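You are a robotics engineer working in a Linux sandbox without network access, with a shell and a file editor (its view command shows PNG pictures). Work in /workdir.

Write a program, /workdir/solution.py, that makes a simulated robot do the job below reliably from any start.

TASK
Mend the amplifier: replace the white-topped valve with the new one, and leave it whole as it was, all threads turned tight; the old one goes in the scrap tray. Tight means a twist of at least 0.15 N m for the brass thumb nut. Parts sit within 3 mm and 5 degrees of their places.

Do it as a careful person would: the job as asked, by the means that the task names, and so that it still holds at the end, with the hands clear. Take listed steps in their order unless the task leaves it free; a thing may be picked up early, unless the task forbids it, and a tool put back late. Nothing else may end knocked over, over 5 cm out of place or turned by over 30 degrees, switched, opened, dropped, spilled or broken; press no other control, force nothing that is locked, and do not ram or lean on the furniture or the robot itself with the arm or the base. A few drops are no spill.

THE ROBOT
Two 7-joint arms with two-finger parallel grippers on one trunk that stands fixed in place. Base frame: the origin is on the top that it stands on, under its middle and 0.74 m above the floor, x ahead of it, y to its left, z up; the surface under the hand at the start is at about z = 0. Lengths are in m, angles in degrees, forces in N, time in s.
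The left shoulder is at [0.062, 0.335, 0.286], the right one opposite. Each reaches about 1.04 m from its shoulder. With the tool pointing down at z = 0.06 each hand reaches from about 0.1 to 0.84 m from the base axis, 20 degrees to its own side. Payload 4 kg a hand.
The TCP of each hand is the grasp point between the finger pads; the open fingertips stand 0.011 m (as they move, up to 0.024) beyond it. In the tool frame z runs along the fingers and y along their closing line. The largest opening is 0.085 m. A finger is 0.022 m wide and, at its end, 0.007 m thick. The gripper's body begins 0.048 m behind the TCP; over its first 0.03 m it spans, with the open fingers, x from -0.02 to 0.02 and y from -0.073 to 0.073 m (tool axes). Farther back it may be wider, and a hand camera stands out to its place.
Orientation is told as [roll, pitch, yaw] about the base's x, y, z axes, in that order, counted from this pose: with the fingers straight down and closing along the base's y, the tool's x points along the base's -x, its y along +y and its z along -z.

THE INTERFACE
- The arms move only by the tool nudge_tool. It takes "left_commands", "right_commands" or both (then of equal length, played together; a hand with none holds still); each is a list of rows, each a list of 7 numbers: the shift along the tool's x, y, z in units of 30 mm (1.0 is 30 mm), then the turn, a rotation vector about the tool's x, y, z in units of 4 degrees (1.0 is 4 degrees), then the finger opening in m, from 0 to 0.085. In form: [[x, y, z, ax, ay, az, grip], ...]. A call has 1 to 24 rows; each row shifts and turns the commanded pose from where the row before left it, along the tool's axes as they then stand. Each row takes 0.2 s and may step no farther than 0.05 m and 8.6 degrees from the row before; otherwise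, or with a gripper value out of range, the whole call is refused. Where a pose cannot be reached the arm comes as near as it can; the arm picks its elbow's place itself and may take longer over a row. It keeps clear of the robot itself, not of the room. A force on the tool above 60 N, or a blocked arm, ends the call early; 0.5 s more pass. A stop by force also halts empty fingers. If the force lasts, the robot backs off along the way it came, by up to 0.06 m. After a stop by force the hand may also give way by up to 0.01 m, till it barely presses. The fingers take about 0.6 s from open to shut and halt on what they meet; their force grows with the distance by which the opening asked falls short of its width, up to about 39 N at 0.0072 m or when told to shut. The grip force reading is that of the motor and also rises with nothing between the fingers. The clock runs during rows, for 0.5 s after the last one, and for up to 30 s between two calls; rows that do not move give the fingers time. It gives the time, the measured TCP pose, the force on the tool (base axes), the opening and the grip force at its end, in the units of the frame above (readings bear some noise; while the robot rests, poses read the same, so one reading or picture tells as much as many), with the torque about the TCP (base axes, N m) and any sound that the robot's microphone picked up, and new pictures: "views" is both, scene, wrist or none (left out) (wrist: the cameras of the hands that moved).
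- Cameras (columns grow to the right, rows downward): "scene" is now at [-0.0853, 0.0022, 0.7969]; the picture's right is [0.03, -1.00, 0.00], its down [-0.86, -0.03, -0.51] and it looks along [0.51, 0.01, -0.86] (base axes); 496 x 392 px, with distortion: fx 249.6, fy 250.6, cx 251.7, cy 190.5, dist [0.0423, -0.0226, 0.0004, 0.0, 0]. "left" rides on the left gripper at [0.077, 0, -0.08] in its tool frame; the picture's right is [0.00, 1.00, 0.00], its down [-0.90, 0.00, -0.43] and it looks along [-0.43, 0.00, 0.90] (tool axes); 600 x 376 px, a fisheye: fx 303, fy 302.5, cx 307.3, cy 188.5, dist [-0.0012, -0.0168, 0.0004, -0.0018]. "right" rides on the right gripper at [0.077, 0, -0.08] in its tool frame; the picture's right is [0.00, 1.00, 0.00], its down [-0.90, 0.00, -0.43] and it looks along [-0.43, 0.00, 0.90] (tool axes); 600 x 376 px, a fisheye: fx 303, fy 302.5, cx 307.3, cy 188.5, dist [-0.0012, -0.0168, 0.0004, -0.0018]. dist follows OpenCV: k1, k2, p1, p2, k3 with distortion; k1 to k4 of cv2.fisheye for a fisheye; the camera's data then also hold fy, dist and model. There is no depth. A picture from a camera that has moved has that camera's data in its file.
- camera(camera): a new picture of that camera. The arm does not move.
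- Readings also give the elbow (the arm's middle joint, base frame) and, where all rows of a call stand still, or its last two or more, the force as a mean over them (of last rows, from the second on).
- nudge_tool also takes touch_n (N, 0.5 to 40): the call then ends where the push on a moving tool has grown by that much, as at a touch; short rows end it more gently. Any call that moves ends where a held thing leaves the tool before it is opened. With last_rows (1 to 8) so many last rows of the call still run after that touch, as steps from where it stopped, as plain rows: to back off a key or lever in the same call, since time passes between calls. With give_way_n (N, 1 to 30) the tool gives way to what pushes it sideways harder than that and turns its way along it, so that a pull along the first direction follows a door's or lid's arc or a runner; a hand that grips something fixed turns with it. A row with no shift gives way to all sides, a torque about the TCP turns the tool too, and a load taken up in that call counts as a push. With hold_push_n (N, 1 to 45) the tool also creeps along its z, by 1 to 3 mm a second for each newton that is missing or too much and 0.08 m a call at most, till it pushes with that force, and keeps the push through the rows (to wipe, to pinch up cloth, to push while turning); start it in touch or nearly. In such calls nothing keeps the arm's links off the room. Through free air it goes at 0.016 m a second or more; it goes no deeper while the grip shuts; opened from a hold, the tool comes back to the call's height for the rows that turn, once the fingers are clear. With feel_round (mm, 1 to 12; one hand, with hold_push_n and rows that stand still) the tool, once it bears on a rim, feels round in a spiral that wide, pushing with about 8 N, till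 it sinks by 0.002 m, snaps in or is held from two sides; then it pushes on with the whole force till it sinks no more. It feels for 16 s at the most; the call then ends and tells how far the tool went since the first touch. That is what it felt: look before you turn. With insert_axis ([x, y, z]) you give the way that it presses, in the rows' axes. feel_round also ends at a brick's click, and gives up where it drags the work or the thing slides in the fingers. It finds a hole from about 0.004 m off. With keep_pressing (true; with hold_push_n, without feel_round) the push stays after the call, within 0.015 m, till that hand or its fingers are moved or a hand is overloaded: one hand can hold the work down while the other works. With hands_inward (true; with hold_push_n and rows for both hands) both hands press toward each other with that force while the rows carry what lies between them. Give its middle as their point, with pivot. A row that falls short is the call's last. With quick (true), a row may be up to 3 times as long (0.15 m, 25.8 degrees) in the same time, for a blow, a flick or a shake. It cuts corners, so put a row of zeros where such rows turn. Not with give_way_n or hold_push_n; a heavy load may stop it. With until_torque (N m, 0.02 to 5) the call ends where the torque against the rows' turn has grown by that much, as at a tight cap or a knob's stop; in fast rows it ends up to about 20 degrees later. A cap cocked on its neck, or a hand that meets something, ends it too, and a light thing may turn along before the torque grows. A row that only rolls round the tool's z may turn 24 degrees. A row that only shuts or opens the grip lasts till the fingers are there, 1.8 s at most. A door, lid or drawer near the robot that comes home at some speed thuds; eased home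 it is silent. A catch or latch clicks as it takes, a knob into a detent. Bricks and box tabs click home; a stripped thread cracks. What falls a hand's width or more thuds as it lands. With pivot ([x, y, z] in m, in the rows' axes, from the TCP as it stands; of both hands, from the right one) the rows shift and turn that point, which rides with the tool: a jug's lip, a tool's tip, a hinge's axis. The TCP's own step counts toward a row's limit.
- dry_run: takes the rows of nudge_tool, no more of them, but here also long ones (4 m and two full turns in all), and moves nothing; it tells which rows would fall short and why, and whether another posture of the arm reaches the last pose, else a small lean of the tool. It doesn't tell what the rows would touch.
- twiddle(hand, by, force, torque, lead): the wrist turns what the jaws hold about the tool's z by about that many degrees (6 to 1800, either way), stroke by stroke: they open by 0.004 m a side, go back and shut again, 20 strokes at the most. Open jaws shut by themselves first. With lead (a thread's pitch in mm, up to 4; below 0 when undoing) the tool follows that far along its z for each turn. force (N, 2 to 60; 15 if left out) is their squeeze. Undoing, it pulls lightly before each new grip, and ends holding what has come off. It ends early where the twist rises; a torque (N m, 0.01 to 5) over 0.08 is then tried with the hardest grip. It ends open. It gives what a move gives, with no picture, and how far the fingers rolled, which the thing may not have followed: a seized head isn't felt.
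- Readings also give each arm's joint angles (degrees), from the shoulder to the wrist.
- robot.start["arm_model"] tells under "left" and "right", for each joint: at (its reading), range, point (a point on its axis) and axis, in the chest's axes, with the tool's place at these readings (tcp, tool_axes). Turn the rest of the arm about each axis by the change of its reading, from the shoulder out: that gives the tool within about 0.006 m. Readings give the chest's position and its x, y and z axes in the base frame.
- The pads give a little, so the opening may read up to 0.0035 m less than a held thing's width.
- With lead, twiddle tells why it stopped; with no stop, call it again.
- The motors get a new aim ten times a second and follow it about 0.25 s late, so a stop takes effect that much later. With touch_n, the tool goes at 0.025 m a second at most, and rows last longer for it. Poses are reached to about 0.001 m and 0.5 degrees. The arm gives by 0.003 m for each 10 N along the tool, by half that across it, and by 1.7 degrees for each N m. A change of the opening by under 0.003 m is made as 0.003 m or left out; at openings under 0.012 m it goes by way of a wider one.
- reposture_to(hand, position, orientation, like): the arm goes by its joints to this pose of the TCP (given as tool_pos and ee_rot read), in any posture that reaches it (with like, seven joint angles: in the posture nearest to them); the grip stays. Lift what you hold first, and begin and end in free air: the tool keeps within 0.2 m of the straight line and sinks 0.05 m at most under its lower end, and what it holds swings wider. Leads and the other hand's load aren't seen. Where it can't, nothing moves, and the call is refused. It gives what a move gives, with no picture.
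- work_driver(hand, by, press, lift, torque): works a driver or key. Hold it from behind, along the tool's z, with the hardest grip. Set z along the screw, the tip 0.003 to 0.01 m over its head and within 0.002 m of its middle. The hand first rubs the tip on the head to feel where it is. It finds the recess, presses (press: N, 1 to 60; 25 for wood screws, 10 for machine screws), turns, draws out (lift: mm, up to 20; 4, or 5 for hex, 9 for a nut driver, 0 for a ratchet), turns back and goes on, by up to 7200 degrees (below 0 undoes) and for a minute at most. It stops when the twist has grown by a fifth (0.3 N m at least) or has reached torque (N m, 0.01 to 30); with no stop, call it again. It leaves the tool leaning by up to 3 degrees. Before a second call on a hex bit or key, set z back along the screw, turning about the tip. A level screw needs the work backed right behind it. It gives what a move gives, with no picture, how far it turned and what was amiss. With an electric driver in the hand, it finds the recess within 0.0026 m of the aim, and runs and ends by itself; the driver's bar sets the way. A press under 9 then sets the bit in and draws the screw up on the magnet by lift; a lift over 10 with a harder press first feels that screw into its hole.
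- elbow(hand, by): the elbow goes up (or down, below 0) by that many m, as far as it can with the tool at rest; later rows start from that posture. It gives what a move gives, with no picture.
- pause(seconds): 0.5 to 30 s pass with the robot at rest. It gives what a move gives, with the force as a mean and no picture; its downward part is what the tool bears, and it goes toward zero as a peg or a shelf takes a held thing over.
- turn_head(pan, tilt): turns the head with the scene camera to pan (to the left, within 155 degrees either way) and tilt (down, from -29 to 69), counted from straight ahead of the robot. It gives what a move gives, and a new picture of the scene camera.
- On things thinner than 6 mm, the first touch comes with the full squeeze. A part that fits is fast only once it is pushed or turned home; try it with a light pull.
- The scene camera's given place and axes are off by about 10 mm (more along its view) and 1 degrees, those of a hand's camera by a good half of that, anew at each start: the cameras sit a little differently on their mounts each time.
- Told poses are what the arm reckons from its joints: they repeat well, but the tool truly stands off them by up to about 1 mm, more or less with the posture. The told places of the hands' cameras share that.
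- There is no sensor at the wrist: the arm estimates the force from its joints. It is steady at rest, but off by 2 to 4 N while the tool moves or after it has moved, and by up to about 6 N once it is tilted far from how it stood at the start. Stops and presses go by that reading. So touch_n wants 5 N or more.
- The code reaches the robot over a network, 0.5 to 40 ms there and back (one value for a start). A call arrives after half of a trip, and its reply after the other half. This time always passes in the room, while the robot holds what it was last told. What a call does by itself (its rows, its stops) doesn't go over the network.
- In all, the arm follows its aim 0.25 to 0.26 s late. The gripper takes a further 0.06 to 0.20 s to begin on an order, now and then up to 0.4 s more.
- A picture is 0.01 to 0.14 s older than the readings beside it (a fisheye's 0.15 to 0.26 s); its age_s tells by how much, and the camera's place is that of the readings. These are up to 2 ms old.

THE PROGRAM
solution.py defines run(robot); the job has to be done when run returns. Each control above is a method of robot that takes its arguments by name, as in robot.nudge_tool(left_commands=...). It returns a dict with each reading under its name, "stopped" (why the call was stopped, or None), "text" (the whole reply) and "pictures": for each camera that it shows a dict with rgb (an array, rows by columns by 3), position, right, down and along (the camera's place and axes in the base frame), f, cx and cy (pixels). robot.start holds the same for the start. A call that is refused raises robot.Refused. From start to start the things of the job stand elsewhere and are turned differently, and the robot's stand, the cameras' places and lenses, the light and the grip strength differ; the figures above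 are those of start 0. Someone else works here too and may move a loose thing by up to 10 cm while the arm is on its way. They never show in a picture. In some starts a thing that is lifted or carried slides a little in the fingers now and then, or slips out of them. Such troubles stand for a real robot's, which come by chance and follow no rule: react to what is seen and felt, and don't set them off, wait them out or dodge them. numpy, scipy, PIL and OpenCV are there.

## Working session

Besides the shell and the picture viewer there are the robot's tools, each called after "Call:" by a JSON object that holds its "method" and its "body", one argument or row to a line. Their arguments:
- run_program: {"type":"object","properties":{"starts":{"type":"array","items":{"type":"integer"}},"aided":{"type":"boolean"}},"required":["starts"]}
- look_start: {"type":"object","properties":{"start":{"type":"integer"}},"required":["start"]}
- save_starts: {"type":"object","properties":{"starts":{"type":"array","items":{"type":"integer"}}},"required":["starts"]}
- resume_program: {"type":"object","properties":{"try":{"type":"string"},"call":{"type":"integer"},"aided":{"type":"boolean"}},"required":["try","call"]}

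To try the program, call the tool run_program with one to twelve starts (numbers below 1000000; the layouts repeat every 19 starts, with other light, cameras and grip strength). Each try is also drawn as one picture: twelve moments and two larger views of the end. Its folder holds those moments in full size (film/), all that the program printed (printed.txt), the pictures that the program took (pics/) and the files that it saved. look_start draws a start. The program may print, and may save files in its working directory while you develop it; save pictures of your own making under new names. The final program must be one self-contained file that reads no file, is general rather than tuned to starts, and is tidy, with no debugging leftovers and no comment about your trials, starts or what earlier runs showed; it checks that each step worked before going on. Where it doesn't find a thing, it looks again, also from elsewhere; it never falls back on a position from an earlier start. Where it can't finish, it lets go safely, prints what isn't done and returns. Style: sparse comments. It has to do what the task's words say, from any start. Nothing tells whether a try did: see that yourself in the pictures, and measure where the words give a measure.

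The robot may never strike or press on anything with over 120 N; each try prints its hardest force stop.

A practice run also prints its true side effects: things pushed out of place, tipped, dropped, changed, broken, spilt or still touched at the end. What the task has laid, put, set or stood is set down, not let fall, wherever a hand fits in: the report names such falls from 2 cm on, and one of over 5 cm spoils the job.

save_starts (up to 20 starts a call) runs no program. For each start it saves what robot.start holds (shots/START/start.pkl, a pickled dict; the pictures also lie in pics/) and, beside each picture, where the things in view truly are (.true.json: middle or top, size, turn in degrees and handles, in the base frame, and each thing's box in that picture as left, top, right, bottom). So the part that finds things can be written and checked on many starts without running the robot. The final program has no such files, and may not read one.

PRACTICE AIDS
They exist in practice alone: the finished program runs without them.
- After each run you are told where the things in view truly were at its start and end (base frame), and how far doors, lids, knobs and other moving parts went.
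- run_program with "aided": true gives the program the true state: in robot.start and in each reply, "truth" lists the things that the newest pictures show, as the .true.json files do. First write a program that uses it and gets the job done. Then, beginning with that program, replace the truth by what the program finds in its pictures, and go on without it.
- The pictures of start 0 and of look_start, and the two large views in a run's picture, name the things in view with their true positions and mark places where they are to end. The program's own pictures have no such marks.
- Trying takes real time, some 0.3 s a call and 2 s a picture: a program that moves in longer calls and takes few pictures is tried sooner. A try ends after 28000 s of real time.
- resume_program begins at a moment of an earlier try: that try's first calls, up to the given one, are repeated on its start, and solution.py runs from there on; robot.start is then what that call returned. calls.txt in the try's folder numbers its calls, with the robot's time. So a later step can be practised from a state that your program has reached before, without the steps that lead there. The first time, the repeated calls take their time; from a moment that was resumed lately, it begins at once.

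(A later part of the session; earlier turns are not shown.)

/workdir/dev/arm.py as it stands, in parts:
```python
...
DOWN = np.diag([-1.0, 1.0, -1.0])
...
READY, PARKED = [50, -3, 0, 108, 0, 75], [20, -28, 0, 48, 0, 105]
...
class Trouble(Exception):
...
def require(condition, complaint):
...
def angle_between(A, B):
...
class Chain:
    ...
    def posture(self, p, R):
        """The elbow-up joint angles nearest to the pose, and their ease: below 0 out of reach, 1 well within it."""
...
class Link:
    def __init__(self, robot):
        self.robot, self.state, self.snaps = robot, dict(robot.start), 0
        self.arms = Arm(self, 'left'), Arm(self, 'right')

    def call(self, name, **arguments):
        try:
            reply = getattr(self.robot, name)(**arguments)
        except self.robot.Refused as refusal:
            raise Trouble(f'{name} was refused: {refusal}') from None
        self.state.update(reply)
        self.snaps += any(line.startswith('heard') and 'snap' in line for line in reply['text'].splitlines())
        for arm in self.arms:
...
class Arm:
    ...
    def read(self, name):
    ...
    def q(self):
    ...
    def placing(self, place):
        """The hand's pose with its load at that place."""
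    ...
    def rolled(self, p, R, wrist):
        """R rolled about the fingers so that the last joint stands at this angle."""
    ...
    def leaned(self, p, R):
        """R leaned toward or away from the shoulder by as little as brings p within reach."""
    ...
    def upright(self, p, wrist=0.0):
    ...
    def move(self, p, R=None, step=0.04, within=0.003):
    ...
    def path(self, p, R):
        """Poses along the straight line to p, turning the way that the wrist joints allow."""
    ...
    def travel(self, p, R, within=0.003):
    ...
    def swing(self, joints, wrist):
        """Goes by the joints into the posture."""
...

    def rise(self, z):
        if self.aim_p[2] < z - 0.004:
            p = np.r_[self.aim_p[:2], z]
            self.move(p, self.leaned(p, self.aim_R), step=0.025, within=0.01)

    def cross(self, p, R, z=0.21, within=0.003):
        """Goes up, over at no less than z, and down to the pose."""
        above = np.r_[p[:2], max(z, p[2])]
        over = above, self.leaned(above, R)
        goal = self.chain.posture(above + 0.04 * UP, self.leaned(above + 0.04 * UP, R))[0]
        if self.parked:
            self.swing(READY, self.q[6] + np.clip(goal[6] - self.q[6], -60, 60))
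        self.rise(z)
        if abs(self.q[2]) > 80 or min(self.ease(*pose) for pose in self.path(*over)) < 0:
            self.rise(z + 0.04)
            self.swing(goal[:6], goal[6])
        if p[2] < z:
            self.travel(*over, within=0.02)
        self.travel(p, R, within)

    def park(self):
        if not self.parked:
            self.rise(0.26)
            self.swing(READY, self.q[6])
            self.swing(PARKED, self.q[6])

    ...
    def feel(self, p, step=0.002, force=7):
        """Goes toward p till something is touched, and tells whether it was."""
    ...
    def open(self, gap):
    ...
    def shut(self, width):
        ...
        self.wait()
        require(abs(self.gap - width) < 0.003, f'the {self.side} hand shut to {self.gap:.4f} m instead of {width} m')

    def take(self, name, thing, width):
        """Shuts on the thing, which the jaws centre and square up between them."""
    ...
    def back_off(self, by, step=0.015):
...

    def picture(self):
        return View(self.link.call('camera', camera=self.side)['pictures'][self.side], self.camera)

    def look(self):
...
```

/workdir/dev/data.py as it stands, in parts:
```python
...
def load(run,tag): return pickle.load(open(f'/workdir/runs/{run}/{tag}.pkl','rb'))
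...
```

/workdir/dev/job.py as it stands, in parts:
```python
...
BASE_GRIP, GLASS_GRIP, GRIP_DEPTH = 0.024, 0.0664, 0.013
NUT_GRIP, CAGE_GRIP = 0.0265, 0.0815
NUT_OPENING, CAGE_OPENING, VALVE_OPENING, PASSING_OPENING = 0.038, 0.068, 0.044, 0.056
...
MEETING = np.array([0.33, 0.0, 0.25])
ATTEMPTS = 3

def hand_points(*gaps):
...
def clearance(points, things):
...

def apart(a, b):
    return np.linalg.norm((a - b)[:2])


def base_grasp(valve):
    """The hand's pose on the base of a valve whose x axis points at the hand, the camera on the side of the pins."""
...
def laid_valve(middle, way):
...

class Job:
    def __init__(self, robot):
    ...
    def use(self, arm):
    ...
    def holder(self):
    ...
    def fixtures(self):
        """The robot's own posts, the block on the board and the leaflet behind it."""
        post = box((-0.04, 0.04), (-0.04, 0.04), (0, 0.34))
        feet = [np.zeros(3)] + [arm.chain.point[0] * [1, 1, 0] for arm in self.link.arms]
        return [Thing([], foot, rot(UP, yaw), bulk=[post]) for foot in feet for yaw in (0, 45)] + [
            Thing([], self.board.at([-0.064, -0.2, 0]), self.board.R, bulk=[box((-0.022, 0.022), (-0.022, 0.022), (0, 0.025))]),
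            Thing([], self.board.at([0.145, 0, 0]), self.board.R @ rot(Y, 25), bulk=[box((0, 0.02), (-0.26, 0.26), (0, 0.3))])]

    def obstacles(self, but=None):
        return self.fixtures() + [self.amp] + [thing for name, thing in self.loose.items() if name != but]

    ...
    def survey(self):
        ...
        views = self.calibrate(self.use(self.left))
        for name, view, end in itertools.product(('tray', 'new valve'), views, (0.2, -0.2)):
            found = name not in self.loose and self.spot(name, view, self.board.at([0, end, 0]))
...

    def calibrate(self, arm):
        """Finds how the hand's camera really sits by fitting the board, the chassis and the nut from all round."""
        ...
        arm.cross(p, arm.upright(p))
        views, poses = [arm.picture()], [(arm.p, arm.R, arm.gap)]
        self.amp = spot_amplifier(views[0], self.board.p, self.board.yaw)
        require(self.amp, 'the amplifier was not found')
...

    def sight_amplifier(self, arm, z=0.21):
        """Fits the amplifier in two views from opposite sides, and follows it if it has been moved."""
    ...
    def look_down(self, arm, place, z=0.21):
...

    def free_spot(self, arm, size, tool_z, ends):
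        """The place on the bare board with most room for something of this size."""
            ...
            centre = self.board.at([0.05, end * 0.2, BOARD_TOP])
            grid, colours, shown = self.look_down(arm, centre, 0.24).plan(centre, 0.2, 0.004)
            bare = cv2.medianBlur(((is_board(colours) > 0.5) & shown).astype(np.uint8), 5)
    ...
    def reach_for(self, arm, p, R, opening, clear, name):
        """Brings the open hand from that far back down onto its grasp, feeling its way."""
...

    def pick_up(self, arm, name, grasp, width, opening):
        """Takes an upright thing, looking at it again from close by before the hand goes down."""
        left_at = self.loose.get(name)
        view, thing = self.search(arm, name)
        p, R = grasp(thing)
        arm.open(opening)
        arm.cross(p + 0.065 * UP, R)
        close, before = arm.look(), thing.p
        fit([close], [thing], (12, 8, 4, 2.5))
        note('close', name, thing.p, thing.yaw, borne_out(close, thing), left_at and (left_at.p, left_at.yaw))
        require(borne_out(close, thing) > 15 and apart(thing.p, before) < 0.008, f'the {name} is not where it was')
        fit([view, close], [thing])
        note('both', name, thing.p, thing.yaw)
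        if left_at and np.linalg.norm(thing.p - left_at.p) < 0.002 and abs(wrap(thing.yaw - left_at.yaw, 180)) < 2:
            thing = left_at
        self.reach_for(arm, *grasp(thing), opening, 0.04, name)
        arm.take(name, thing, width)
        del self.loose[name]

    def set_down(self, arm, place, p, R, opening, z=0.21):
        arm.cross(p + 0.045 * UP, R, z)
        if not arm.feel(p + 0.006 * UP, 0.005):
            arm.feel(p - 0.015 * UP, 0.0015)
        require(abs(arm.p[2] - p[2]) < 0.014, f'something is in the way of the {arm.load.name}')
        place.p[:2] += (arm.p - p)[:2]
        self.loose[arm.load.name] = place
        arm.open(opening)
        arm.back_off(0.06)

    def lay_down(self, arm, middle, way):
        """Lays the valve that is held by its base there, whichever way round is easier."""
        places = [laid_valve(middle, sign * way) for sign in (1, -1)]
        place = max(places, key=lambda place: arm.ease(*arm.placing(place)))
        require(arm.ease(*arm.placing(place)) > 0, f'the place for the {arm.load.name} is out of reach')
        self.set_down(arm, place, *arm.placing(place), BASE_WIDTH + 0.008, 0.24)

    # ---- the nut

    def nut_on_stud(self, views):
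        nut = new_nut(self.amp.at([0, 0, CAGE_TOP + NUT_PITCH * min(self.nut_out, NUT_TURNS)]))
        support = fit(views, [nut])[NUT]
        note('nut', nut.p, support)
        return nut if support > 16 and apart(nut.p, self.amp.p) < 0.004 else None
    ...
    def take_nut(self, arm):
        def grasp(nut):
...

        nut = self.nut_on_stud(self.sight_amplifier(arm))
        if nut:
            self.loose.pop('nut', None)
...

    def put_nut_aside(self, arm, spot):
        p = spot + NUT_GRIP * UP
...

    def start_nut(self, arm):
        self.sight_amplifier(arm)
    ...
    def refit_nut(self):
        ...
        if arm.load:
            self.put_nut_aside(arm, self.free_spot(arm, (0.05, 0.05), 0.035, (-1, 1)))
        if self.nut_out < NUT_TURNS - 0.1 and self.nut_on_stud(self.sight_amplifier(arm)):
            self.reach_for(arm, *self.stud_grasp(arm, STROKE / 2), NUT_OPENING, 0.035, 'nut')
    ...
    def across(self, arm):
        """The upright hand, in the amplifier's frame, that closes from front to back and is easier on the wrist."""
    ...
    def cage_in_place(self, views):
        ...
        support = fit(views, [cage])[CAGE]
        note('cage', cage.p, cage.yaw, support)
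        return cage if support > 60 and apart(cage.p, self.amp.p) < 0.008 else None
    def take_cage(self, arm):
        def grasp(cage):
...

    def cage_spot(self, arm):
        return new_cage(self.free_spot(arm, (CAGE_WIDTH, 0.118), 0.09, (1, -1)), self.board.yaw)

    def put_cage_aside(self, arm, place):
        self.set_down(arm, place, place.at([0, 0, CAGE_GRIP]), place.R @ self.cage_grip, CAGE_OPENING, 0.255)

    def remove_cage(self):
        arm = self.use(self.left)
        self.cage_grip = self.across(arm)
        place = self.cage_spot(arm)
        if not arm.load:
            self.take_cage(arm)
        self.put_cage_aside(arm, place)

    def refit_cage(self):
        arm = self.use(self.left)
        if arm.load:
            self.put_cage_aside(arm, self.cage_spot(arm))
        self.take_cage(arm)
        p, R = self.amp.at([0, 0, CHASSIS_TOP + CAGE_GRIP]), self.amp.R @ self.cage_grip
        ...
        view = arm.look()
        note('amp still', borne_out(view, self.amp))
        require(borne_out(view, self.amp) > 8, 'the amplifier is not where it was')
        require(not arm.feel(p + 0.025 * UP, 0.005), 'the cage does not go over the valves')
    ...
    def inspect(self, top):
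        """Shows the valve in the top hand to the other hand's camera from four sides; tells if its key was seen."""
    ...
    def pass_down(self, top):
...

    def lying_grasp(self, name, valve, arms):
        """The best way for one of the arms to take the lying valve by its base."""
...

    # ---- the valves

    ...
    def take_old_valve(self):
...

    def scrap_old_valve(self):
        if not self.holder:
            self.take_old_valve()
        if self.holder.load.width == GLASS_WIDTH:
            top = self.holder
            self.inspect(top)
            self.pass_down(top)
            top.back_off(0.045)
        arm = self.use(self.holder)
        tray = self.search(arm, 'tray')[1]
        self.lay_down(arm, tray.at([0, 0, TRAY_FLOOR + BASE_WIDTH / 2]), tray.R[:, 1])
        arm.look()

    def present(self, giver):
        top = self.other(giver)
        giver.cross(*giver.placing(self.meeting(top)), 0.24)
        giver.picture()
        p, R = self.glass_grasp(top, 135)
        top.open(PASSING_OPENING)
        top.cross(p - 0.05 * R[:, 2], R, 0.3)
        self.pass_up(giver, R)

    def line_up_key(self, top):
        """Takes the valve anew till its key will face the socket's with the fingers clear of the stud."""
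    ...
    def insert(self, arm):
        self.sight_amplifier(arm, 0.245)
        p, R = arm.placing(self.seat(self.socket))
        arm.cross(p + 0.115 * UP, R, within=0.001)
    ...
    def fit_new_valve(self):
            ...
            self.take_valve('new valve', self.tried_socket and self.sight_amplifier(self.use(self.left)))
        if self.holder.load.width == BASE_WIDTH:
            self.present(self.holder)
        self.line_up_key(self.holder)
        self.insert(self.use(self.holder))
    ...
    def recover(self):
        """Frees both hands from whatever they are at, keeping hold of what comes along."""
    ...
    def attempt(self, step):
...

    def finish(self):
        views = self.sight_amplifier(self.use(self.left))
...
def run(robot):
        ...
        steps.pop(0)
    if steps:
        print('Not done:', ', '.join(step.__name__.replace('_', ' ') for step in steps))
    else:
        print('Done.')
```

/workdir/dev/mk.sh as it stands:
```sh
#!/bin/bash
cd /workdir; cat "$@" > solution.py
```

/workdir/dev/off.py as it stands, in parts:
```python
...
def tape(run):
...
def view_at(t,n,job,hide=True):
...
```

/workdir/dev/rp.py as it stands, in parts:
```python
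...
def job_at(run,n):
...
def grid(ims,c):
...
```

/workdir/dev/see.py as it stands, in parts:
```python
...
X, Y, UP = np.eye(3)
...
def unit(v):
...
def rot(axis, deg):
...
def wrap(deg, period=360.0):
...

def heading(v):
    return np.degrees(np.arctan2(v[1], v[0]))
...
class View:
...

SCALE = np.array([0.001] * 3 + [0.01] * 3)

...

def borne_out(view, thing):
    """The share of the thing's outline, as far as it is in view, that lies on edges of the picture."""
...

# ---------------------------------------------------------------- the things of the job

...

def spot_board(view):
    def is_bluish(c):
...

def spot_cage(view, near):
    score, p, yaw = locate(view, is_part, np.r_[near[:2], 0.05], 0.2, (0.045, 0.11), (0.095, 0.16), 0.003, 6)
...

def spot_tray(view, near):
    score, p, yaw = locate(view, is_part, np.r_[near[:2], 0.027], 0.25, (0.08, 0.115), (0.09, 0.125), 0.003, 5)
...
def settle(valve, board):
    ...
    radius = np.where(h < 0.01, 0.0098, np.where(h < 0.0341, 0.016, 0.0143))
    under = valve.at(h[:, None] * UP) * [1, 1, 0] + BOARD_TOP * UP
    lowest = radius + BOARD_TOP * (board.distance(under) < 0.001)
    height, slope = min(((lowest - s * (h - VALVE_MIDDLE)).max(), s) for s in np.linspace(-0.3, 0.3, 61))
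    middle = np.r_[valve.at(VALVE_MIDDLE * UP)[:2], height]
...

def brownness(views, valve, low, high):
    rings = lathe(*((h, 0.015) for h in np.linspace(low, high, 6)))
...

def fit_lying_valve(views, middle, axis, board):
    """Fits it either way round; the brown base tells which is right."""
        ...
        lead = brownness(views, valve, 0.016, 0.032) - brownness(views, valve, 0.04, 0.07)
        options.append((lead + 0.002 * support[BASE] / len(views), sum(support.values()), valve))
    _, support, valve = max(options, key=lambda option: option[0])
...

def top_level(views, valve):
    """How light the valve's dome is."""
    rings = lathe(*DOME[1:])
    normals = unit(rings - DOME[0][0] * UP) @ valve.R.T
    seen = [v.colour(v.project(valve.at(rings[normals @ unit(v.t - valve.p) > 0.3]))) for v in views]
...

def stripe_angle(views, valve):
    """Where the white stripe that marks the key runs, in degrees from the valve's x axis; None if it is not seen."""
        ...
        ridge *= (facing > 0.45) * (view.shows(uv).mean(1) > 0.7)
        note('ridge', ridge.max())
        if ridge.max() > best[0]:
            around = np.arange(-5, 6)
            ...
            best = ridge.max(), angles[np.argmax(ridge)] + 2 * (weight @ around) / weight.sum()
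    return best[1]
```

View /workdir/start0/pics/000_scene.png

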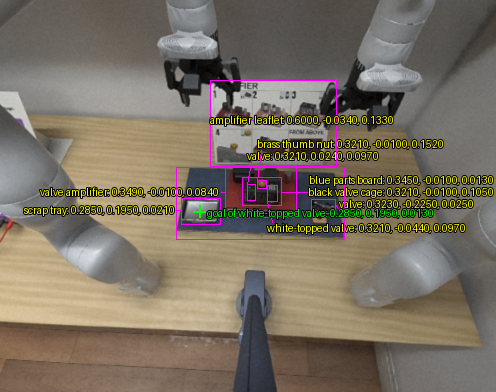

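```bash
cd /workdir && grep -n "picture" runs/020_start4/log.txt | cut -c1-110 | awk '{printf "%s %s; ", $1, $3} END {print ""}' | sed 's/[0-9]*://g' | cut -c1-3000; cat > /tmp/a.py <<'E'
exec(open('/workdir/dev/rp.py').read())
t=tape('020_start4')
ns=[n for n in range(1,len(t)) if t[n][0]=='camera']
pick=[n for n in ns if n in (129,131,160,168,169,253,255,267)]
print(pick)
grid([t[n][2]['pictures'][t[n][1]['camera']]['rgb'][...,::-1].copy() for n in pick[:6]],2)
E
python /tmp/a.py
```

```text
6 R; 8 R; 10 R; 12 R; 14 R; 16 R; 18 R; 23 L; 25 L; 27 L; 29 L; 31 L; 33 L; 35 L; 37 L; 40 L; 43 L; 103 L; 106 L; 109 L; 128 L; 131 L; 144 R; 146 R; 148 R; 150 R; 160 R; 168 R; 171 R; 179 L; 187 L; 198 L; 200 L; 202 L; 204 L; 219 L; 221 L; 223 L; 225 L; 231 R; 234 R; 240 R; 252 L; 255 L; 257 L; 259 L; 261 L; 263 L; 265 L; 267 L; 271 L; 276 L; 279 L; 281 L; 283 L; 285 L; 287 L; 289 L; 291 L; 294 L; 308 L; 319 L; 322 L; 325 L; 328 L; 330 L; 334 L; 343 L; 346 L; 398 L; 401 L; 
[131, 160, 168, 255, 267]
```

View /workdir/v/a.png

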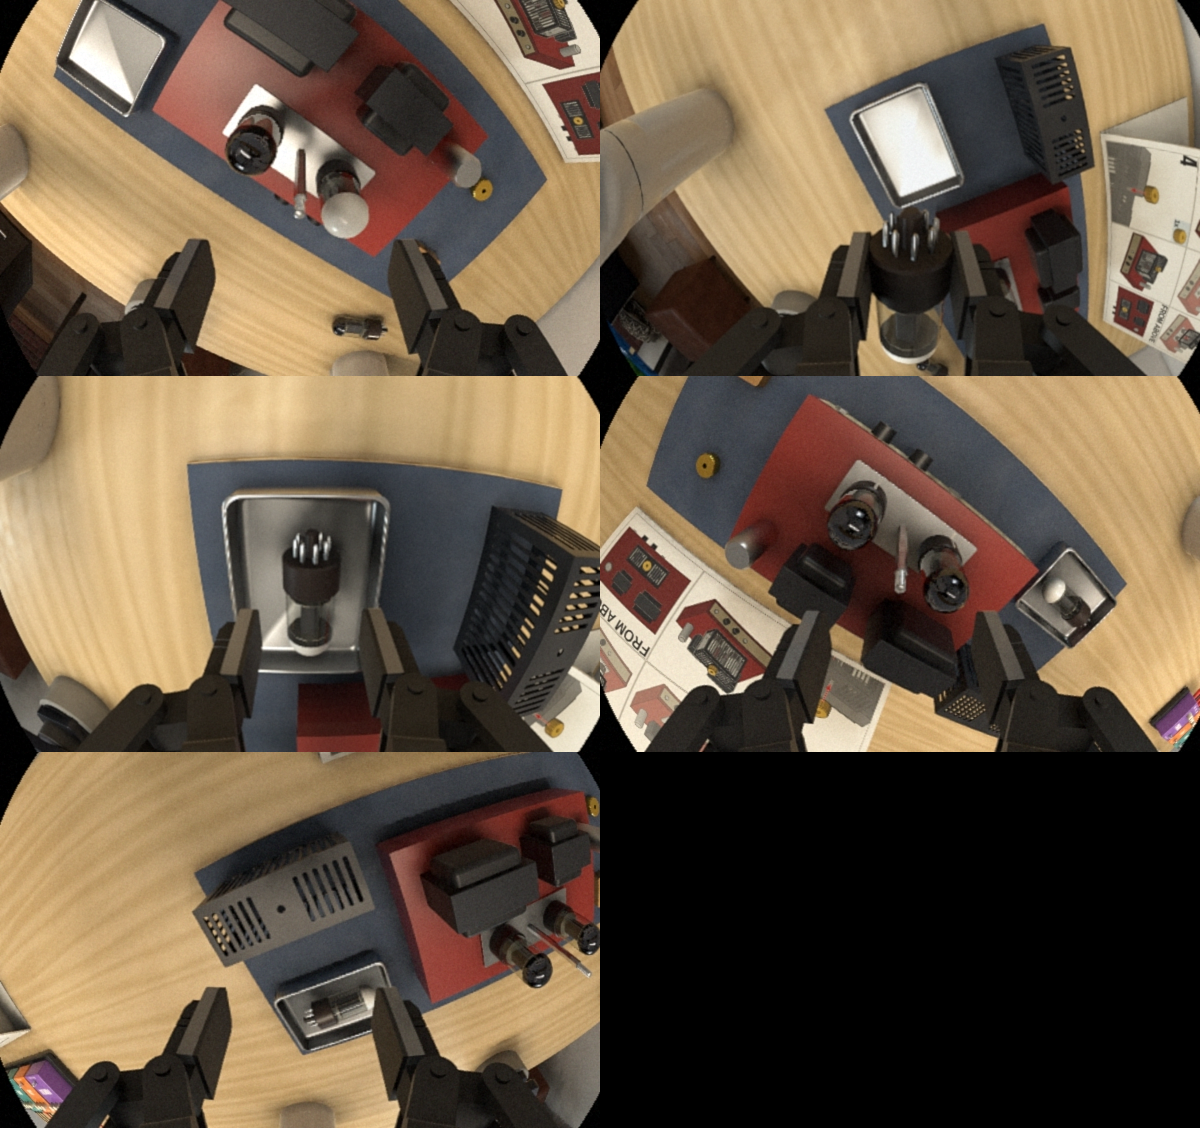

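```bash
cd /workdir && cp dev/see.py dev/hist/see_021.py && cp dev/arm.py dev/hist/arm_021.py && cp dev/job.py dev/hist/job_021.py && cat > /tmp/ed.py <<'E'
import re
def edit(path, pairs):
    s=open(path).read()
    for a,b in pairs:
        assert s.count(a)==1, (s.count(a), a[:80])
        s=s.replace(a,b)
    open(path,'w').write(s)
def between(path, a, b):
    s=open(path).read(); i=s.index(a); j=s.index(b,i+1)
    return s[i:j]
E
cat > /tmp/p.py <<'E'
exec(open('/tmp/ed.py').read())
S,A,J='dev/see.py','dev/arm.py','dev/job.py'
edit(S,[
("def heading(v):", "def apart(a, b):\n    return np.linalg.norm((a - b)[:2])\n\n\ndef heading(v):"),
("SCALE = np.array", '''class Post(Thing):
    """An upright part of the robot, from whose axis a hand has to keep that far."""

    def __init__(self, foot, keep_off):
        super().__init__([], np.r_[foot[:2], 0], np.eye(3), bulk=[box((-0.042, 0.042), (-0.042, 0.042), (0, 0.34))])
        self.keep_off = keep_off

    def distance(self, points):
        return np.linalg.norm((points - self.p)[:, :2], axis=1) - self.keep_off


SCALE = np.array'''),
(between(S,"def borne_out","# ---------------------------------------------------------------- the things of the job"), '''def borne_out(views, thing):
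    """The share of the thing's outline, as far as it is in view, that lies on edges of the pictures."""
    found = shown = 0
    for view in views:
        outline = np.vstack([solid.outline((view.t - thing.p) @ thing.R)[0] for solid in thing.solids])
        shown += max(view.shows(view.project(thing.at(outline))).sum(), len(outline) / 3)
        found += sum(len(edges(view, thing, solid, 1.5)[0]) for solid in thing.solids)
    return found / shown


def best_borne_out(views, options, least):
    best = max(options, key=lambda thing: borne_out(views, thing), default=None)
    note('best', best and (best.middle, best.yaw), sorted(round(borne_out(views, o), 2) for o in options)[::-1][:27:3])
    return best if best and borne_out(views, best) > least else None


def fits_round(views, guesses, spread):
    """Fits begun at each guess and on all sides of it."""
    shifts = box((0, -spread, spread), (0, -spread, spread), (0,))
    options = [guess.carried(shift, np.eye(3)) for guess in guesses if guess for shift in shifts]
    for thing in options:
        fit(views, [thing], (8, 5, 3, 2.5))
    return options


'''),
(between(S,"def spot_cage","def spot_tray"), '''def spot_cage(view, near, board):
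    score, p, yaw = locate(view, is_part, np.r_[near[:2], 0.05], 0.2, (0.045, 0.11), (0.095, 0.16), 0.003, 6)
    return new_cage(np.r_[p[:2], floor_under(p[None], board)], yaw) if score > 0.45 else None


'''),
("def spot_board(view):", '''def floor_under(points, board):
    return BOARD_TOP * (board.distance(points * [1, 1, 0] + BOARD_TOP * UP) < 0.001)


def spot_board(view):'''),
('''    under = valve.at(h[:, None] * UP) * [1, 1, 0] + BOARD_TOP * UP
    lowest = radius + BOARD_TOP * (board.distance(under) < 0.001)
''','''    lowest = radius + floor_under(valve.at(h[:, None] * UP), board)
'''),
(between(S,"        options.append((lead + 0.002","def top_level"), '''        options.append((lead + 0.002 * support[BASE] / len(views), valve))
    return max(options, key=lambda option: option[0])[1]


def spot_valve(views, near, board):
    spots = [locate(view, is_dark, np.r_[near[:2], 0.021], 0.22, (0.064, 0.016), (0.095, 0.04)) for view in views]
    note('valve spots', [round(float(s[0]), 2) for s in spots])
    return best_borne_out(views, [fit_lying_valve(views, p, rot(UP, yaw) @ X, board) for score, p, yaw in spots if score > 0.6], 0.3)


def holds_valve(view, tray):
    """Whether the dark base of a valve shows inside the tray."""
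    points = tray.at(box(np.arange(-0.034, 0.035, 0.002), np.arange(-0.05, 0.051, 0.002), (TRAY_FLOOR + BASE_WIDTH / 2,)))
    uv = view.project(points.reshape(35, 51, 3))
    dark = (1 - is_lit(view.colour(uv))) * view.shows(uv)
    note('dark in tray', cv2.blur(dark, (8, 8), borderType=cv2.BORDER_CONSTANT).max())
    return cv2.blur(dark, (8, 8), borderType=cv2.BORDER_CONSTANT).max() > 0.85


'''),
("        note('ridge', ridge.max())\n",""),
("    return best[1]", "    note('ridge', best)\n    return best[1]"),
])
edit(A,[
("        self.arms = Arm(self, 'left'), Arm(self, 'right')\n", '''        self.arms = Arm(self, 'left'), Arm(self, 'right')
        self.posts = [Post(np.zeros(3), 0.04)] + [Post(arm.chain.point[0], 0.06) for arm in self.arms]

    def away(self, p):
        """The place nearest to p where a hand can turn freely beside the robot's posts."""
        for post in self.posts:
            p = p + unit((p - post.p) * [1, 1, 0]) * max(0.11 - post.distance(p[None])[0], 0)
        return p
'''),
(between(A,"    def rise(self, z):","    def park(self):"), '''    def rise(self, z):
        """Goes up to no less than z, and out from beside a post."""
        above = np.r_[self.aim_p[:2], max(z, self.aim_p[2])]
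        for p in (above, self.link.away(above)):
            if np.linalg.norm(p - self.aim_p) > 0.004:
                self.move(p, self.leaned(p, self.aim_R), step=0.025, within=0.015)

    def cross(self, p, R, z=0.21, within=0.003):
        """Goes up, over at no less than z, and down to the pose."""
        above = np.r_[p[:2], max(z, p[2])]
        clear = self.link.away(above)
        goal = self.chain.posture(clear + 0.04 * UP, self.leaned(clear + 0.04 * UP, R))[0]
        if self.parked:
            self.swing(READY, self.q[6] + np.clip(goal[6] - self.q[6], -60, 60))
        self.rise(z)
        if abs(self.q[2]) > 80 or min(self.ease(*pose) for pose in self.path(clear, self.leaned(clear, R))) < 0:
            self.rise(z + 0.04)
            self.swing(goal[:6], goal[6])
        for stage, onward in ((clear, above), (above, p)):
            if np.linalg.norm(stage - onward) > 0.001:
                self.travel(stage, self.leaned(stage, R), within=0.02)
        self.travel(p, R, within)

'''),
("abs(self.gap - width) < 0.003","abs(self.gap - width) < 0.002"),
("    def picture(self):\n", "    def picture(self):\n        self.link.call('pause', seconds=0.5)\n"),
])
edit(J,[
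("def apart(a, b):\n    return np.linalg.norm((a - b)[:2])\n\n\n",""),
("class Job:", '''def by_top(load):
    return load.thing.R[2, 2] < -0.9


def by_base(load):
    return load.width == BASE_WIDTH and load.thing.R[0, 2] < 0


class Job:'''),
(between(J,"        post = box((-0.04","            Thing([], self.board.at([-0.064"), "        return self.link.posts + [\n"),
(between(J,"        for name, view, end in itertools","    def calibrate"), '''        for name, end in itertools.product(('tray', 'new valve'), (0.2, -0.2)):
            place = self.board.at([-0.04, end, 0])
            found = name not in self.loose and self.spot(name, sorted(views, key=lambda view: apart(view.t, place))[:2], place)
            if found:
                self.loose[name] = found

'''),
(between(J,"    def sight_amplifier","    def free_spot"), '''    def look_round(self, arm, place, z=0.21, wrists=(90, -90)):
        """Views of the place from above, by default from two opposite sides."""
        p = np.r_[place[:2], max(z, 0.245) if arm.load else z]
        out = (p - arm.chain.shoulder) * [1, 1, 0]
        p = self.link.away(p + unit(out) * (np.clip(np.linalg.norm(out), 0.24, 0.62) - np.linalg.norm(out)))
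        views = []
        for wrist in sorted(wrists, key=lambda wrist: abs(wrist - arm.q[6])):
            arm.cross(p, arm.upright(p, wrist), p[2], within=0.02)
            views.append(arm.look())
        return views

    def sight_amplifier(self, arm):
        """Fits the amplifier anew, and follows it if it has been moved."""
        for _ in range(4):
            before = self.amp.p
            views = self.look_round(arm, before)
            fit(views, [self.amp])
            note('amp', self.amp.p, self.amp.yaw, [round(borne_out([view], self.amp), 2) for view in views])
            if min(borne_out([view], self.amp) for view in views) > 0.2 and apart(self.amp.p, before) < 0.015:
                return views
            guess = spot_amplifier(views[-1], before, self.amp.yaw)
            self.amp = best_borne_out(views[-1:], fits_round(views[-1:], [guess], 0.01), 0.2) or self.amp
        raise Trouble('the amplifier was not found')

    def spot(self, name, views, near):
        """The loose thing as these views show it near that place, or None."""
        known = self.loose.get(name)
        if name == 'nut':
            upper = [Thing([], self.amp.p, self.amp.R, bulk=self.amp.bulk[2:])]
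            views = [view.without(self.obstacles(name, upper)) for view in views]
            guesses = [spot_nut(view, near, self.board, self.amp) for view in views]
            return best_borne_out(views, fits_round(views, guesses, 0.004), 0.55)
        views = [view.without(self.obstacles(name)) for view in views]
        if name == 'tray':
            guesses = [spot_tray(view, near) for view in views] + [known]
            return best_borne_out(views, fits_round(views, guesses, 0.01), 0.35)
        if name == 'cage':
            guesses = [spot_cage(view, near, self.board) for view in views] + [known and known.p[2] < 0.015 and known]
            return best_borne_out(views, fits_round(views, guesses, 0.012), 0.4)
        valve = spot_valve(views, near, self.board)
        if valve:
            note('top level', name, top_level(views, valve))
        return valve

    def search(self, arm, name):
        """Finds a loose thing from above, where it was last or else anywhere round the board."""
        known = self.loose.get(name)
        ring = ((-0.06, -0.2), (-0.06, 0.2), (-0.14, 0), (0.07, -0.2), (0.07, 0.2), (-0.02, -0.36), (-0.02, 0.36), (0, 0))
        places = [self.board.at([x, y, 0]) for x, y in ring]
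        if known:
            places = sorted(places + [known.middle], key=lambda place: apart(place, known.middle))
        for place in places:
            for _ in range(3):
                found = self.spot(name, self.look_round(arm, place), place)
                if found is None:
                    break
                self.loose[name] = found
                if apart(found.middle, place) < 0.06:
                    note('found', name, found.middle, found.yaw, heading(found.R[:, 2]), known and (known.middle, known.yaw))
                    return found
                place = found.middle
        raise Trouble(f'the {name} was not found')

'''),
('''    def obstacles(self, but=None):
        return self.fixtures() + [self.amp] + [''','''    def obstacles(self, but=None, amp=None):
        return self.fixtures() + (amp or [self.amp]) + ['''),
("self.look_down(arm, centre, 0.24).plan(centre, 0.2, 0.004)","self.look_round(arm, centre + 0.025 * X, 0.24, (0,))[0].plan(centre, 0.2, 0.004)"),
(between(J,"    def pick_up","    # ---- the nut"), '''    def pick_up(self, arm, name, grasp, width, opening):
        """Takes an upright thing that stands aside; where it still stands as it was set down, that place is the truer."""
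        left_at, thing = self.loose.get(name), self.search(arm, name)
        if left_at and np.linalg.norm(thing.p - left_at.p) < 0.002 and abs(wrap(thing.yaw - left_at.yaw, 180)) < 2:
            thing = self.loose[name] = left_at
        self.reach_for(arm, *grasp(thing), opening, 0.04, name)
        view, close = arm.look(), copy.copy(thing)
        fit([view], [close], (20, 12, 6, 3))
        note('close', name, close.p - thing.p, close.yaw - thing.yaw, borne_out([view], thing), borne_out([view], close))
        arm.take(name, thing, width)
        del self.loose[name]

    def touch_down(self, arm, p, R, z=0.21):
        arm.cross(p + 0.045 * UP, R, z)
        if not arm.feel(p + 0.006 * UP, 0.005):
            arm.feel(p - 0.015 * UP, 0.0015)
        require(abs(arm.p[2] - p[2]) < 0.014, f'something is in the way of the {arm.load.name}')

    def set_down(self, arm, place, p, R, opening, z=0.21):
        self.touch_down(arm, p, R, z)
        place.p[:2] += (arm.p - p)[:2]
        self.loose[arm.load.name] = place
        arm.open(opening)
        arm.back_off(0.06)

    def lying_place(self, arm, middle, way):
        """How to lay the held valve there, whichever way round is easier on the arm and clearer of other things."""
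        points, obstacles = hand_points(VALVE_OPENING), self.obstacles('tray')

        def merit(place):
            p, R = arm.placing(place)
            return min(arm.ease(p, R), clearance(p + points @ R.T, obstacles) / 0.01)

        place = max((laid_valve(middle, sign * way) for sign in (1, -1)), key=merit)
        note('lying place', merit(place), place.middle)
        require(arm.ease(*arm.placing(place)) > 0, f'the place for the {arm.load.name} is out of reach')
        return place

    def put_aside(self, arm, spot=None):
        """Sets what the hand holds down on the bare board."""
        name = arm.load.name
        if name == 'nut':
            spot = self.nut_spot(arm) if spot is None else spot
            self.set_down(arm, new_nut(spot), spot + NUT_GRIP * UP, arm.rolled(spot + NUT_GRIP * UP, DOWN, 0), NUT_OPENING)
        elif name == 'cage':
            place = new_cage(self.cage_spot(arm) if spot is None else spot, self.board.yaw)
            self.set_down(arm, place, place.at([0, 0, CAGE_GRIP]), place.R @ self.cage_grip, CAGE_OPENING, 0.255)
        else:
            arm = self.hold_level()
            spot = self.free_spot(arm, (0.06, 0.095), 0.04, (-1, 1))
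            place = self.lying_place(arm, spot + BASE_WIDTH / 2 * UP, self.board.R[:, 1])
            self.set_down(arm, place, *arm.placing(place), BASE_WIDTH + 0.008, 0.24)

'''),
(between(J,"    def put_nut_aside","    def start_nut"), '''    def nut_spot(self, arm):
        return self.free_spot(arm, (0.05, 0.05), 0.035, (-1, 1))

    def remove_nut(self):
        arm = self.use(self.left)
        spot = self.nut_spot(arm)
        if not arm.load:
            self.take_nut(arm)
        self.put_aside(arm, spot)

'''),
("            self.put_nut_aside(arm, self.free_spot(arm, (0.05, 0.05), 0.035, (-1, 1)))\n","            self.put_aside(arm)\n"),
(between(J,"    def cage_spot","    def refit_cage"), '''    def cage_spot(self, arm):
        return self.free_spot(arm, (CAGE_WIDTH, 0.118), 0.09, (1, -1))

    def remove_cage(self):
        arm = self.use(self.left)
        self.cage_grip = self.across(arm)
        spot = self.cage_spot(arm)
        if not arm.load:
            self.take_cage(arm)
        self.put_aside(arm, spot)

'''),
("            self.put_cage_aside(arm, self.cage_spot(arm))\n","            self.put_aside(arm)\n"),
('''        note('amp still', borne_out(view, self.amp))
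        require(borne_out(view, self.amp) > 8,''','''        note('amp still', borne_out([view], self.amp))
        require(borne_out([view], self.amp) > 0.1,'''),
("        note('cage', cage.p, cage.yaw, support)","        note('cage', cage.p, cage.yaw, support, borne_out(views, cage))"),
("        note('nut', nut.p, support)","        note('nut', nut.p, support, borne_out(views, nut))"),
(between(J,"    def lying_grasp","    # ---- the valves"), '''    def hold_level(self):
        """Passes a valve that hangs by its top to the other hand; returns the hand that holds it from the side."""
        top = self.holder
        if by_top(top.load):
            self.inspect(top)
            self.pass_down(top)
            top.back_off(0.045)
        return self.use(self.holder)

    def lying_grasp(self, name, valve, arms):
        """The best way for one of the arms to take the lying valve: by its base, ready to be passed on, or else anyhow."""
        points, obstacles = hand_points(BASE_WIDTH, VALVE_OPENING), self.obstacles(name)
        for along, way in ((BASE_GRIP, -1), (BASE_GRIP, 1), (0.053, -1), (0.053, 1)):
            straight = axes(-axes(valve.R[:, 2], UP)[:, 0], way * valve.R[:, 2])
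            pitches = range(-30, 19 if (along, way) == (BASE_GRIP, -1) else 31, 6)
            options = []
            for roll, pitch, depth in itertools.product(range(-30, 31, 6), pitches, (0.013, 0.016, 0.019)):
                R = straight @ rot(X, roll) @ rot(Y, pitch)
                p = valve.at(along * UP) - depth * R[:, 2]
                hand = p + points @ R.T
                if (hand[:, 2] < floor_under(hand, self.board)).any():
                    continue
                low = hand[:, 2] < p[2] + 0.025
                room = min(clearance(hand[low], obstacles) / 0.004, clearance(hand[~low], obstacles) / 0.012, 1)
                for arm in arms if room > 0 else ():
                    ease = min(arm.ease(p, R), arm.ease(p - 0.04 * R[:, 2], R))
                    if ease > 0:
                        options.append(((abs(roll) + 0.7 * abs(pitch)) / 30 + 100 * depth - 3 * room - 2 * ease, arm, p, R))
            if options:
                note('grasp', along, way, len(options), min(option[0] for option in options))
                return *min(options, key=lambda option: option[0])[1:], BASE_WIDTH if along == BASE_GRIP else GLASS_WIDTH
        raise Trouble(f'no way was found to take the {name}')

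    def take_lying_valve(self, name):
        valve = self.search(self.use(self.right if self.left.parked else self.left), name)
        arm, p, R, _ = self.lying_grasp(name, valve, self.link.arms)
        self.use(arm).open(VALVE_OPENING)
        arm.cross(p - 0.07 * R[:, 2], arm.leaned(p - 0.07 * R[:, 2], R), within=0.01)
        before, valve = valve, self.spot(name, [arm.look()], valve.middle)
        require(valve, f'the {name} is not where it was')
        self.loose[name] = valve
        note('valve', valve.middle, heading(valve.R[:, 2]))
        require(apart(valve.p, before.p) < 0.03, f'the {name} is not where it was')
        arm, p, R, width = self.lying_grasp(name, valve, [arm])
        require(angle_between(R, arm.R) < 60, f'the {name} is not as it was')
        arm.move(p - 0.04 * R[:, 2], R, within=0.001)
        require(not arm.feel(p, 0.004), f'the fingers met something beside the {name}')
        arm.take(name, new_valve(valve.p, axes(valve.R[:, 2], -R[:, 2])), width)
        del self.loose[name]
        arm.back_off(0.04, 0.012)

'''),
(between(J,"    def scrap_old_valve","    def present"), '''    def scrap_old_valve(self):
        if 'old valve' in self.loose:
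            arm = self.use(self.right if self.left.parked else self.left)
            tray = self.search(arm, 'tray')
            if holds_valve(arm.look(), tray):
                del self.loose['old valve']
                return
        if not self.holder:
            self.take_old_valve()
        arm = self.hold_level()
        tray = self.search(arm, 'tray')
        place = self.lying_place(arm, tray.at([0, 0, TRAY_FLOOR + BASE_WIDTH / 2]), tray.R[:, 1])
        self.touch_down(arm, *arm.placing(place), 0.24)
        view, close = arm.look(), copy.copy(tray)
        fit([view], [close], (20, 12, 6, 3))
        note('close tray', close.p - tray.p, close.yaw - tray.yaw, borne_out([view], tray), borne_out([view], close))
        self.loose['old valve'] = arm.carried
        arm.open(BASE_WIDTH + 0.008)
        arm.back_off(0.08)
        require(holds_valve(arm.look(), tray), 'the old valve does not lie in the tray')
        del self.loose['old valve']

'''),
("        self.sight_amplifier(arm, 0.245)\n","        self.sight_amplifier(arm)\n"),
("        giver.picture()\n",""),
("        arm.picture()\n        snaps","        snaps"),
('''        if self.holder.load.width == BASE_WIDTH:
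            self.present(self.holder)
''','''        if not by_top(self.holder.load) and not by_base(self.holder.load):
            self.put_aside(self.holder)
            self.take_lying_valve('new valve')
        if by_base(self.holder.load):
            self.present(self.holder)
        require(by_top(self.holder.load), 'the new valve could not be taken by its base')
'''),
("    def finish(self):", '''    def let_go(self):
        self.recover()
        if self.holder:
            self.put_aside(self.holder)
        for arm in self.link.arms:
            arm.park()

    def lower_and_let_go(self):
        self.recover()
        arm = self.holder
        if arm:
            arm.feel(np.r_[arm.p[:2], 0], 0.005)
            arm.open(arm.gap + 0.012)
            arm.back_off(0.06)

    def finish(self):'''),
("    if steps:\n        print(", "    if steps:\n        if not job.attempt(job.let_go):\n            job.attempt(job.lower_and_let_go)\n        print("),
])
E
python /tmp/p.py && grep -n "shut\b\|\.shut" runs/020_start*/log.txt | grep -o "g[0-9.]* " | sort | uniq -c
```

```text
      2 g0.0 
      2 g24.8 
      1 g24.9 
      7 g25.1 
     11 g25.2 
      7 g25.3 
     17 g25.5 
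     32 g25.6 
     13 g25.7 
      2 g28.3 
      1 g28.5 
     12 g28.8 
      5 g28.9 
      1 g31.3 
      4 g31.5 
      4 g31.6 
      4 g31.7 
      4 g31.9 
      2 g32.0 
      1 g32.5 
      1 g32.6 
      1 g32.8 
      5 g49.9 
      4 g50.0 
      2 g50.2 
      1 g50.4 
```

```bash
cd /workdir && sed -i 's/^ATTEMPTS = 3/ATTEMPTS = 4/' dev/job.py && cat > dev/build.sh <<'E'
#!/bin/bash
# builds the logged program and keeps a copy under the next run's number
cd /workdir; dev/mk.sh dev/see.py dev/arm.py dev/job.py "$@" dev/wrap.py
n=$(ls runs | sed 's/_.*//' | sort -n | tail -1); n=$(printf %03d $((10#$n+1)))
cp solution.py dev/hist/$n.py; python -m pyflakes solution.py 2>/dev/null; python -c "compile(open('solution.py').read(),'s','exec')" && echo built $n
E
chmod +x dev/build.sh; dev/build.sh; cat > /tmp/a.py <<'E'
exec(open('/workdir/dev/rp.py').read())
import time
note=print
for run in ('020_start4','020_start6','020_start10'):
    t=tape(run); ns=[n for n in range(1,len(t)) if t[n][0]=='camera']
    j=job_at(run,ns[13]+1); j.loose={}
    views=[view_at(t,n,j) for n in ns[7:14]]
    t0=time.time()
    for name, end in itertools.product(('tray', 'new valve'), (0.2, -0.2)):
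        place = j.board.at([-0.04, end, 0])
        found = name not in j.loose and j.spot(name, sorted(views, key=lambda view: apart(view.t, place))[:2], place)
        if found: j.loose[name] = found
    print(time.time()-t0,{k:(v.middle,v.yaw) for k,v in j.loose.items()})
    print([(x['name'],x['centre']) for x in t[0]['truth'] if x['name'] in('scrap tray','valve')])
    vs=[view_at(t,n,j) for n in ns[15:17]]
    print('amp',[borne_out([v],j.amp) for v in vs]); j.nut_on_stud(vs); j.cage_in_place(vs)
E
python /tmp/a.py
```

```text
built 022
best (array([0.2856, 0.1971, 0.0165]), np.float64(0.742023785995601)) [np.float64(0.66), np.float64(0.66), np.float64(0.66), np.float64(0.66), np.float64(0.66), np.float64(0.54)]
valve spots [0.11, 0.06]
best None []
valve spots [0.54, 0.87]
best (array([ 0.1524, -0.2409,  0.0157]), np.float64(-69.94153367670933)) [np.float64(0.39)]
top level new valve 0.0
1.8560245037078857 {'tray': (array([0.2856, 0.1971, 0.0165]), np.float64(0.742023785995601)), 'new valve': (array([ 0.1524, -0.2409,  0.0157]), np.float64(-69.94153367670933))}Traceback (most recent call last):
  File "/tmp/a.py", line 14, in <module>
    print([(x['name'],x['centre']) for x in t[0]['truth'] if x['name'] in('scrap tray','valve')])
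                      ~^^^^^^^^^^
KeyError: 'centre'
```

```bash
cd /workdir && cat > /tmp/p.py <<'E'
exec(open('/tmp/ed.py').read())
S='dev/see.py'
edit(S,[
(between(S,"def brownness","def fit_lying_valve"),'''def surface(views, valve, points, normals):
    """The colours at those of the valve's points that face a camera."""
    seen = [(v, v.project(valve.at(points[unit(normals) @ valve.R.T @ unit(v.t - valve.p) > 0.3]))) for v in views]
    return np.vstack([v.colour(uv)[v.shows(uv)] for v, uv in seen] + [np.zeros(3)])


def brownness(views, valve, low, high):
    rings = lathe(*((h, 0.015) for h in np.linspace(low, high, 6)))
    return np.median(ratio(surface(views, valve, rings, rings * [1, 1, 0]), 0, 1))


def top_level(views, valve):
    """How light the valve's dome is."""
    rings = lathe(*DOME[1:])
    return np.median(light(surface(views, valve, rings, rings - DOME[0][0] * UP)))


'''),
(between(S,'def top_level(views, valve):\n    """How light the valve\'s dome is."""\n    rings = lathe(*DOME[1:])\n    normals',"def stripe_angle"),''),
("sorted(round(borne_out(views, o), 2) for o in options)[::-1][:27:3])","np.array(sorted(round(borne_out(views, o), 2) for o in options)[::-1][:27:3]))"),
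("(best.middle, best.yaw)","np.r_[best.middle, best.yaw]"),
])
edit('dev/job.py',[("known and (known.middle, known.yaw))","known and np.r_[known.middle, known.yaw])"),
("[round(borne_out([view], self.amp), 2) for view in views])","np.array([round(borne_out([view], self.amp), 2) for view in views]))")])
E
python /tmp/p.py; sed -i "s/for x in t\[0\]\['truth'\] if x\['name'\]/for x in t[0]['truth'] if 'centre' in x and x['name']/" /tmp/a.py; python /tmp/a.py
```

```text
best [0.2856 0.1971 0.0165 0.742 ] [0.66 0.66 0.66 0.66 0.66 0.54]
valve spots [0.11, 0.06]
best None []
valve spots [0.54, 0.87]
best [  0.1511  -0.242    0.0157 115.0974] [0.6]
top level new valve 58.82389831542969
1.9052085876464844 {'tray': (array([0.2856, 0.1971, 0.0165]), np.float64(0.742023785995601)), 'new valve': (array([ 0.1511, -0.242 ,  0.0157]), np.float64(115.09739660321019))}
[('valve', [0.321, 0.024, 0.097]), ('valve', [0.152, -0.24, 0.015]), ('scrap tray', [0.285, 0.195, 0.021])]
amp [np.float64(0.18407960199004975), np.float64(0.3353658536585366)]
nut [ 0.3219 -0.0103  0.145 ] 36 0.8333333333333334
cage [ 0.3219 -0.0102  0.0666] -0.1821892504865446 136 0.4303030303030303
best [0.1846 0.1965 0.0165 0.8983] [0.76 0.75 0.75 0.74 0.42 0.38]
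valve spots [0.1, 0.1]
best None []
valve spots [0.94, 0.02]
best [   0.2816   -0.2121    0.0247 -135.7963] [0.35]
top level new valve 31.42739232381185
1.8655965328216553 {'tray': (array([0.1846, 0.1965, 0.0165]), np.float64(0.898276203916475)), 'new valve': (array([ 0.2816, -0.2121,  0.0247]), np.float64(-135.79631788894594))}
[('valve', [0.221, 0.024, 0.097]), ('valve', [0.278, -0.212, 0.025]), ('scrap tray', [0.185, 0.195, 0.021])]
amp [np.float64(0.38953488372093026), np.float64(0.29850746268656714)]
nut [ 0.2213 -0.0108  0.145 ] 41 0.782051282051282
cage [ 0.2213 -0.0106  0.0666] 0.13304585520851506 133 0.43333333333333335
best [0.2352 0.2467 0.0165 0.5601] [0.87 0.86 0.86 0.86 0.58 0.5 ]
valve spots [0.07, 0.09]
best None []
valve spots [0.13, 0.93]
best [   0.1735   -0.2285    0.0243 -100.6041] [0.49]
top level new valve 69.93971888224284
2.0403482913970947 {'tray': (array([0.2352, 0.2467, 0.0165]), np.float64(0.5600768067192755)), 'new valve': (array([ 0.1735, -0.2285,  0.0243]), np.float64(-100.60408679197707))}
[('valve', [0.271, 0.074, 0.097]), ('valve', [0.173, -0.228, 0.024]), ('scrap tray', [0.235, 0.245, 0.021])]
amp [np.float64(0.21890547263681592), np.float64(0.3597560975609756)]
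nut [0.2716 0.0397 0.145 ] 35 0.717948717948718
cage [0.2717 0.0399 0.0671] -0.05472517482771169 141 0.44545454545454544
```

```bash
cd /workdir && cat > /tmp/p.py <<'E'
exec(open('/tmp/ed.py').read())
J='dev/job.py'
edit(J,[(between(J,"        for _ in range(4):\n            before = self.amp.p","    def spot(self"),'''        for _ in range(4):
            before = self.amp
            views = self.look_round(arm, before.p)
            guesses = [before, spot_amplifier(views[-1], before.p, before.yaw)]
            found = best_borne_out(views, fits_round(views, guesses, 0.006), 0.15)
            self.amp = found or before
            if found and apart(found.p, before.p) < 0.015:
                fit(views, [found], (3, 2.5))
                note('amp', self.amp.p, self.amp.yaw, np.array([round(borne_out([view], self.amp), 2) for view in views]))
                return views
        raise Trouble('the amplifier was not found')

''')])
E
python /tmp/p.py; dev/build.sh
```

```text
built 022
```

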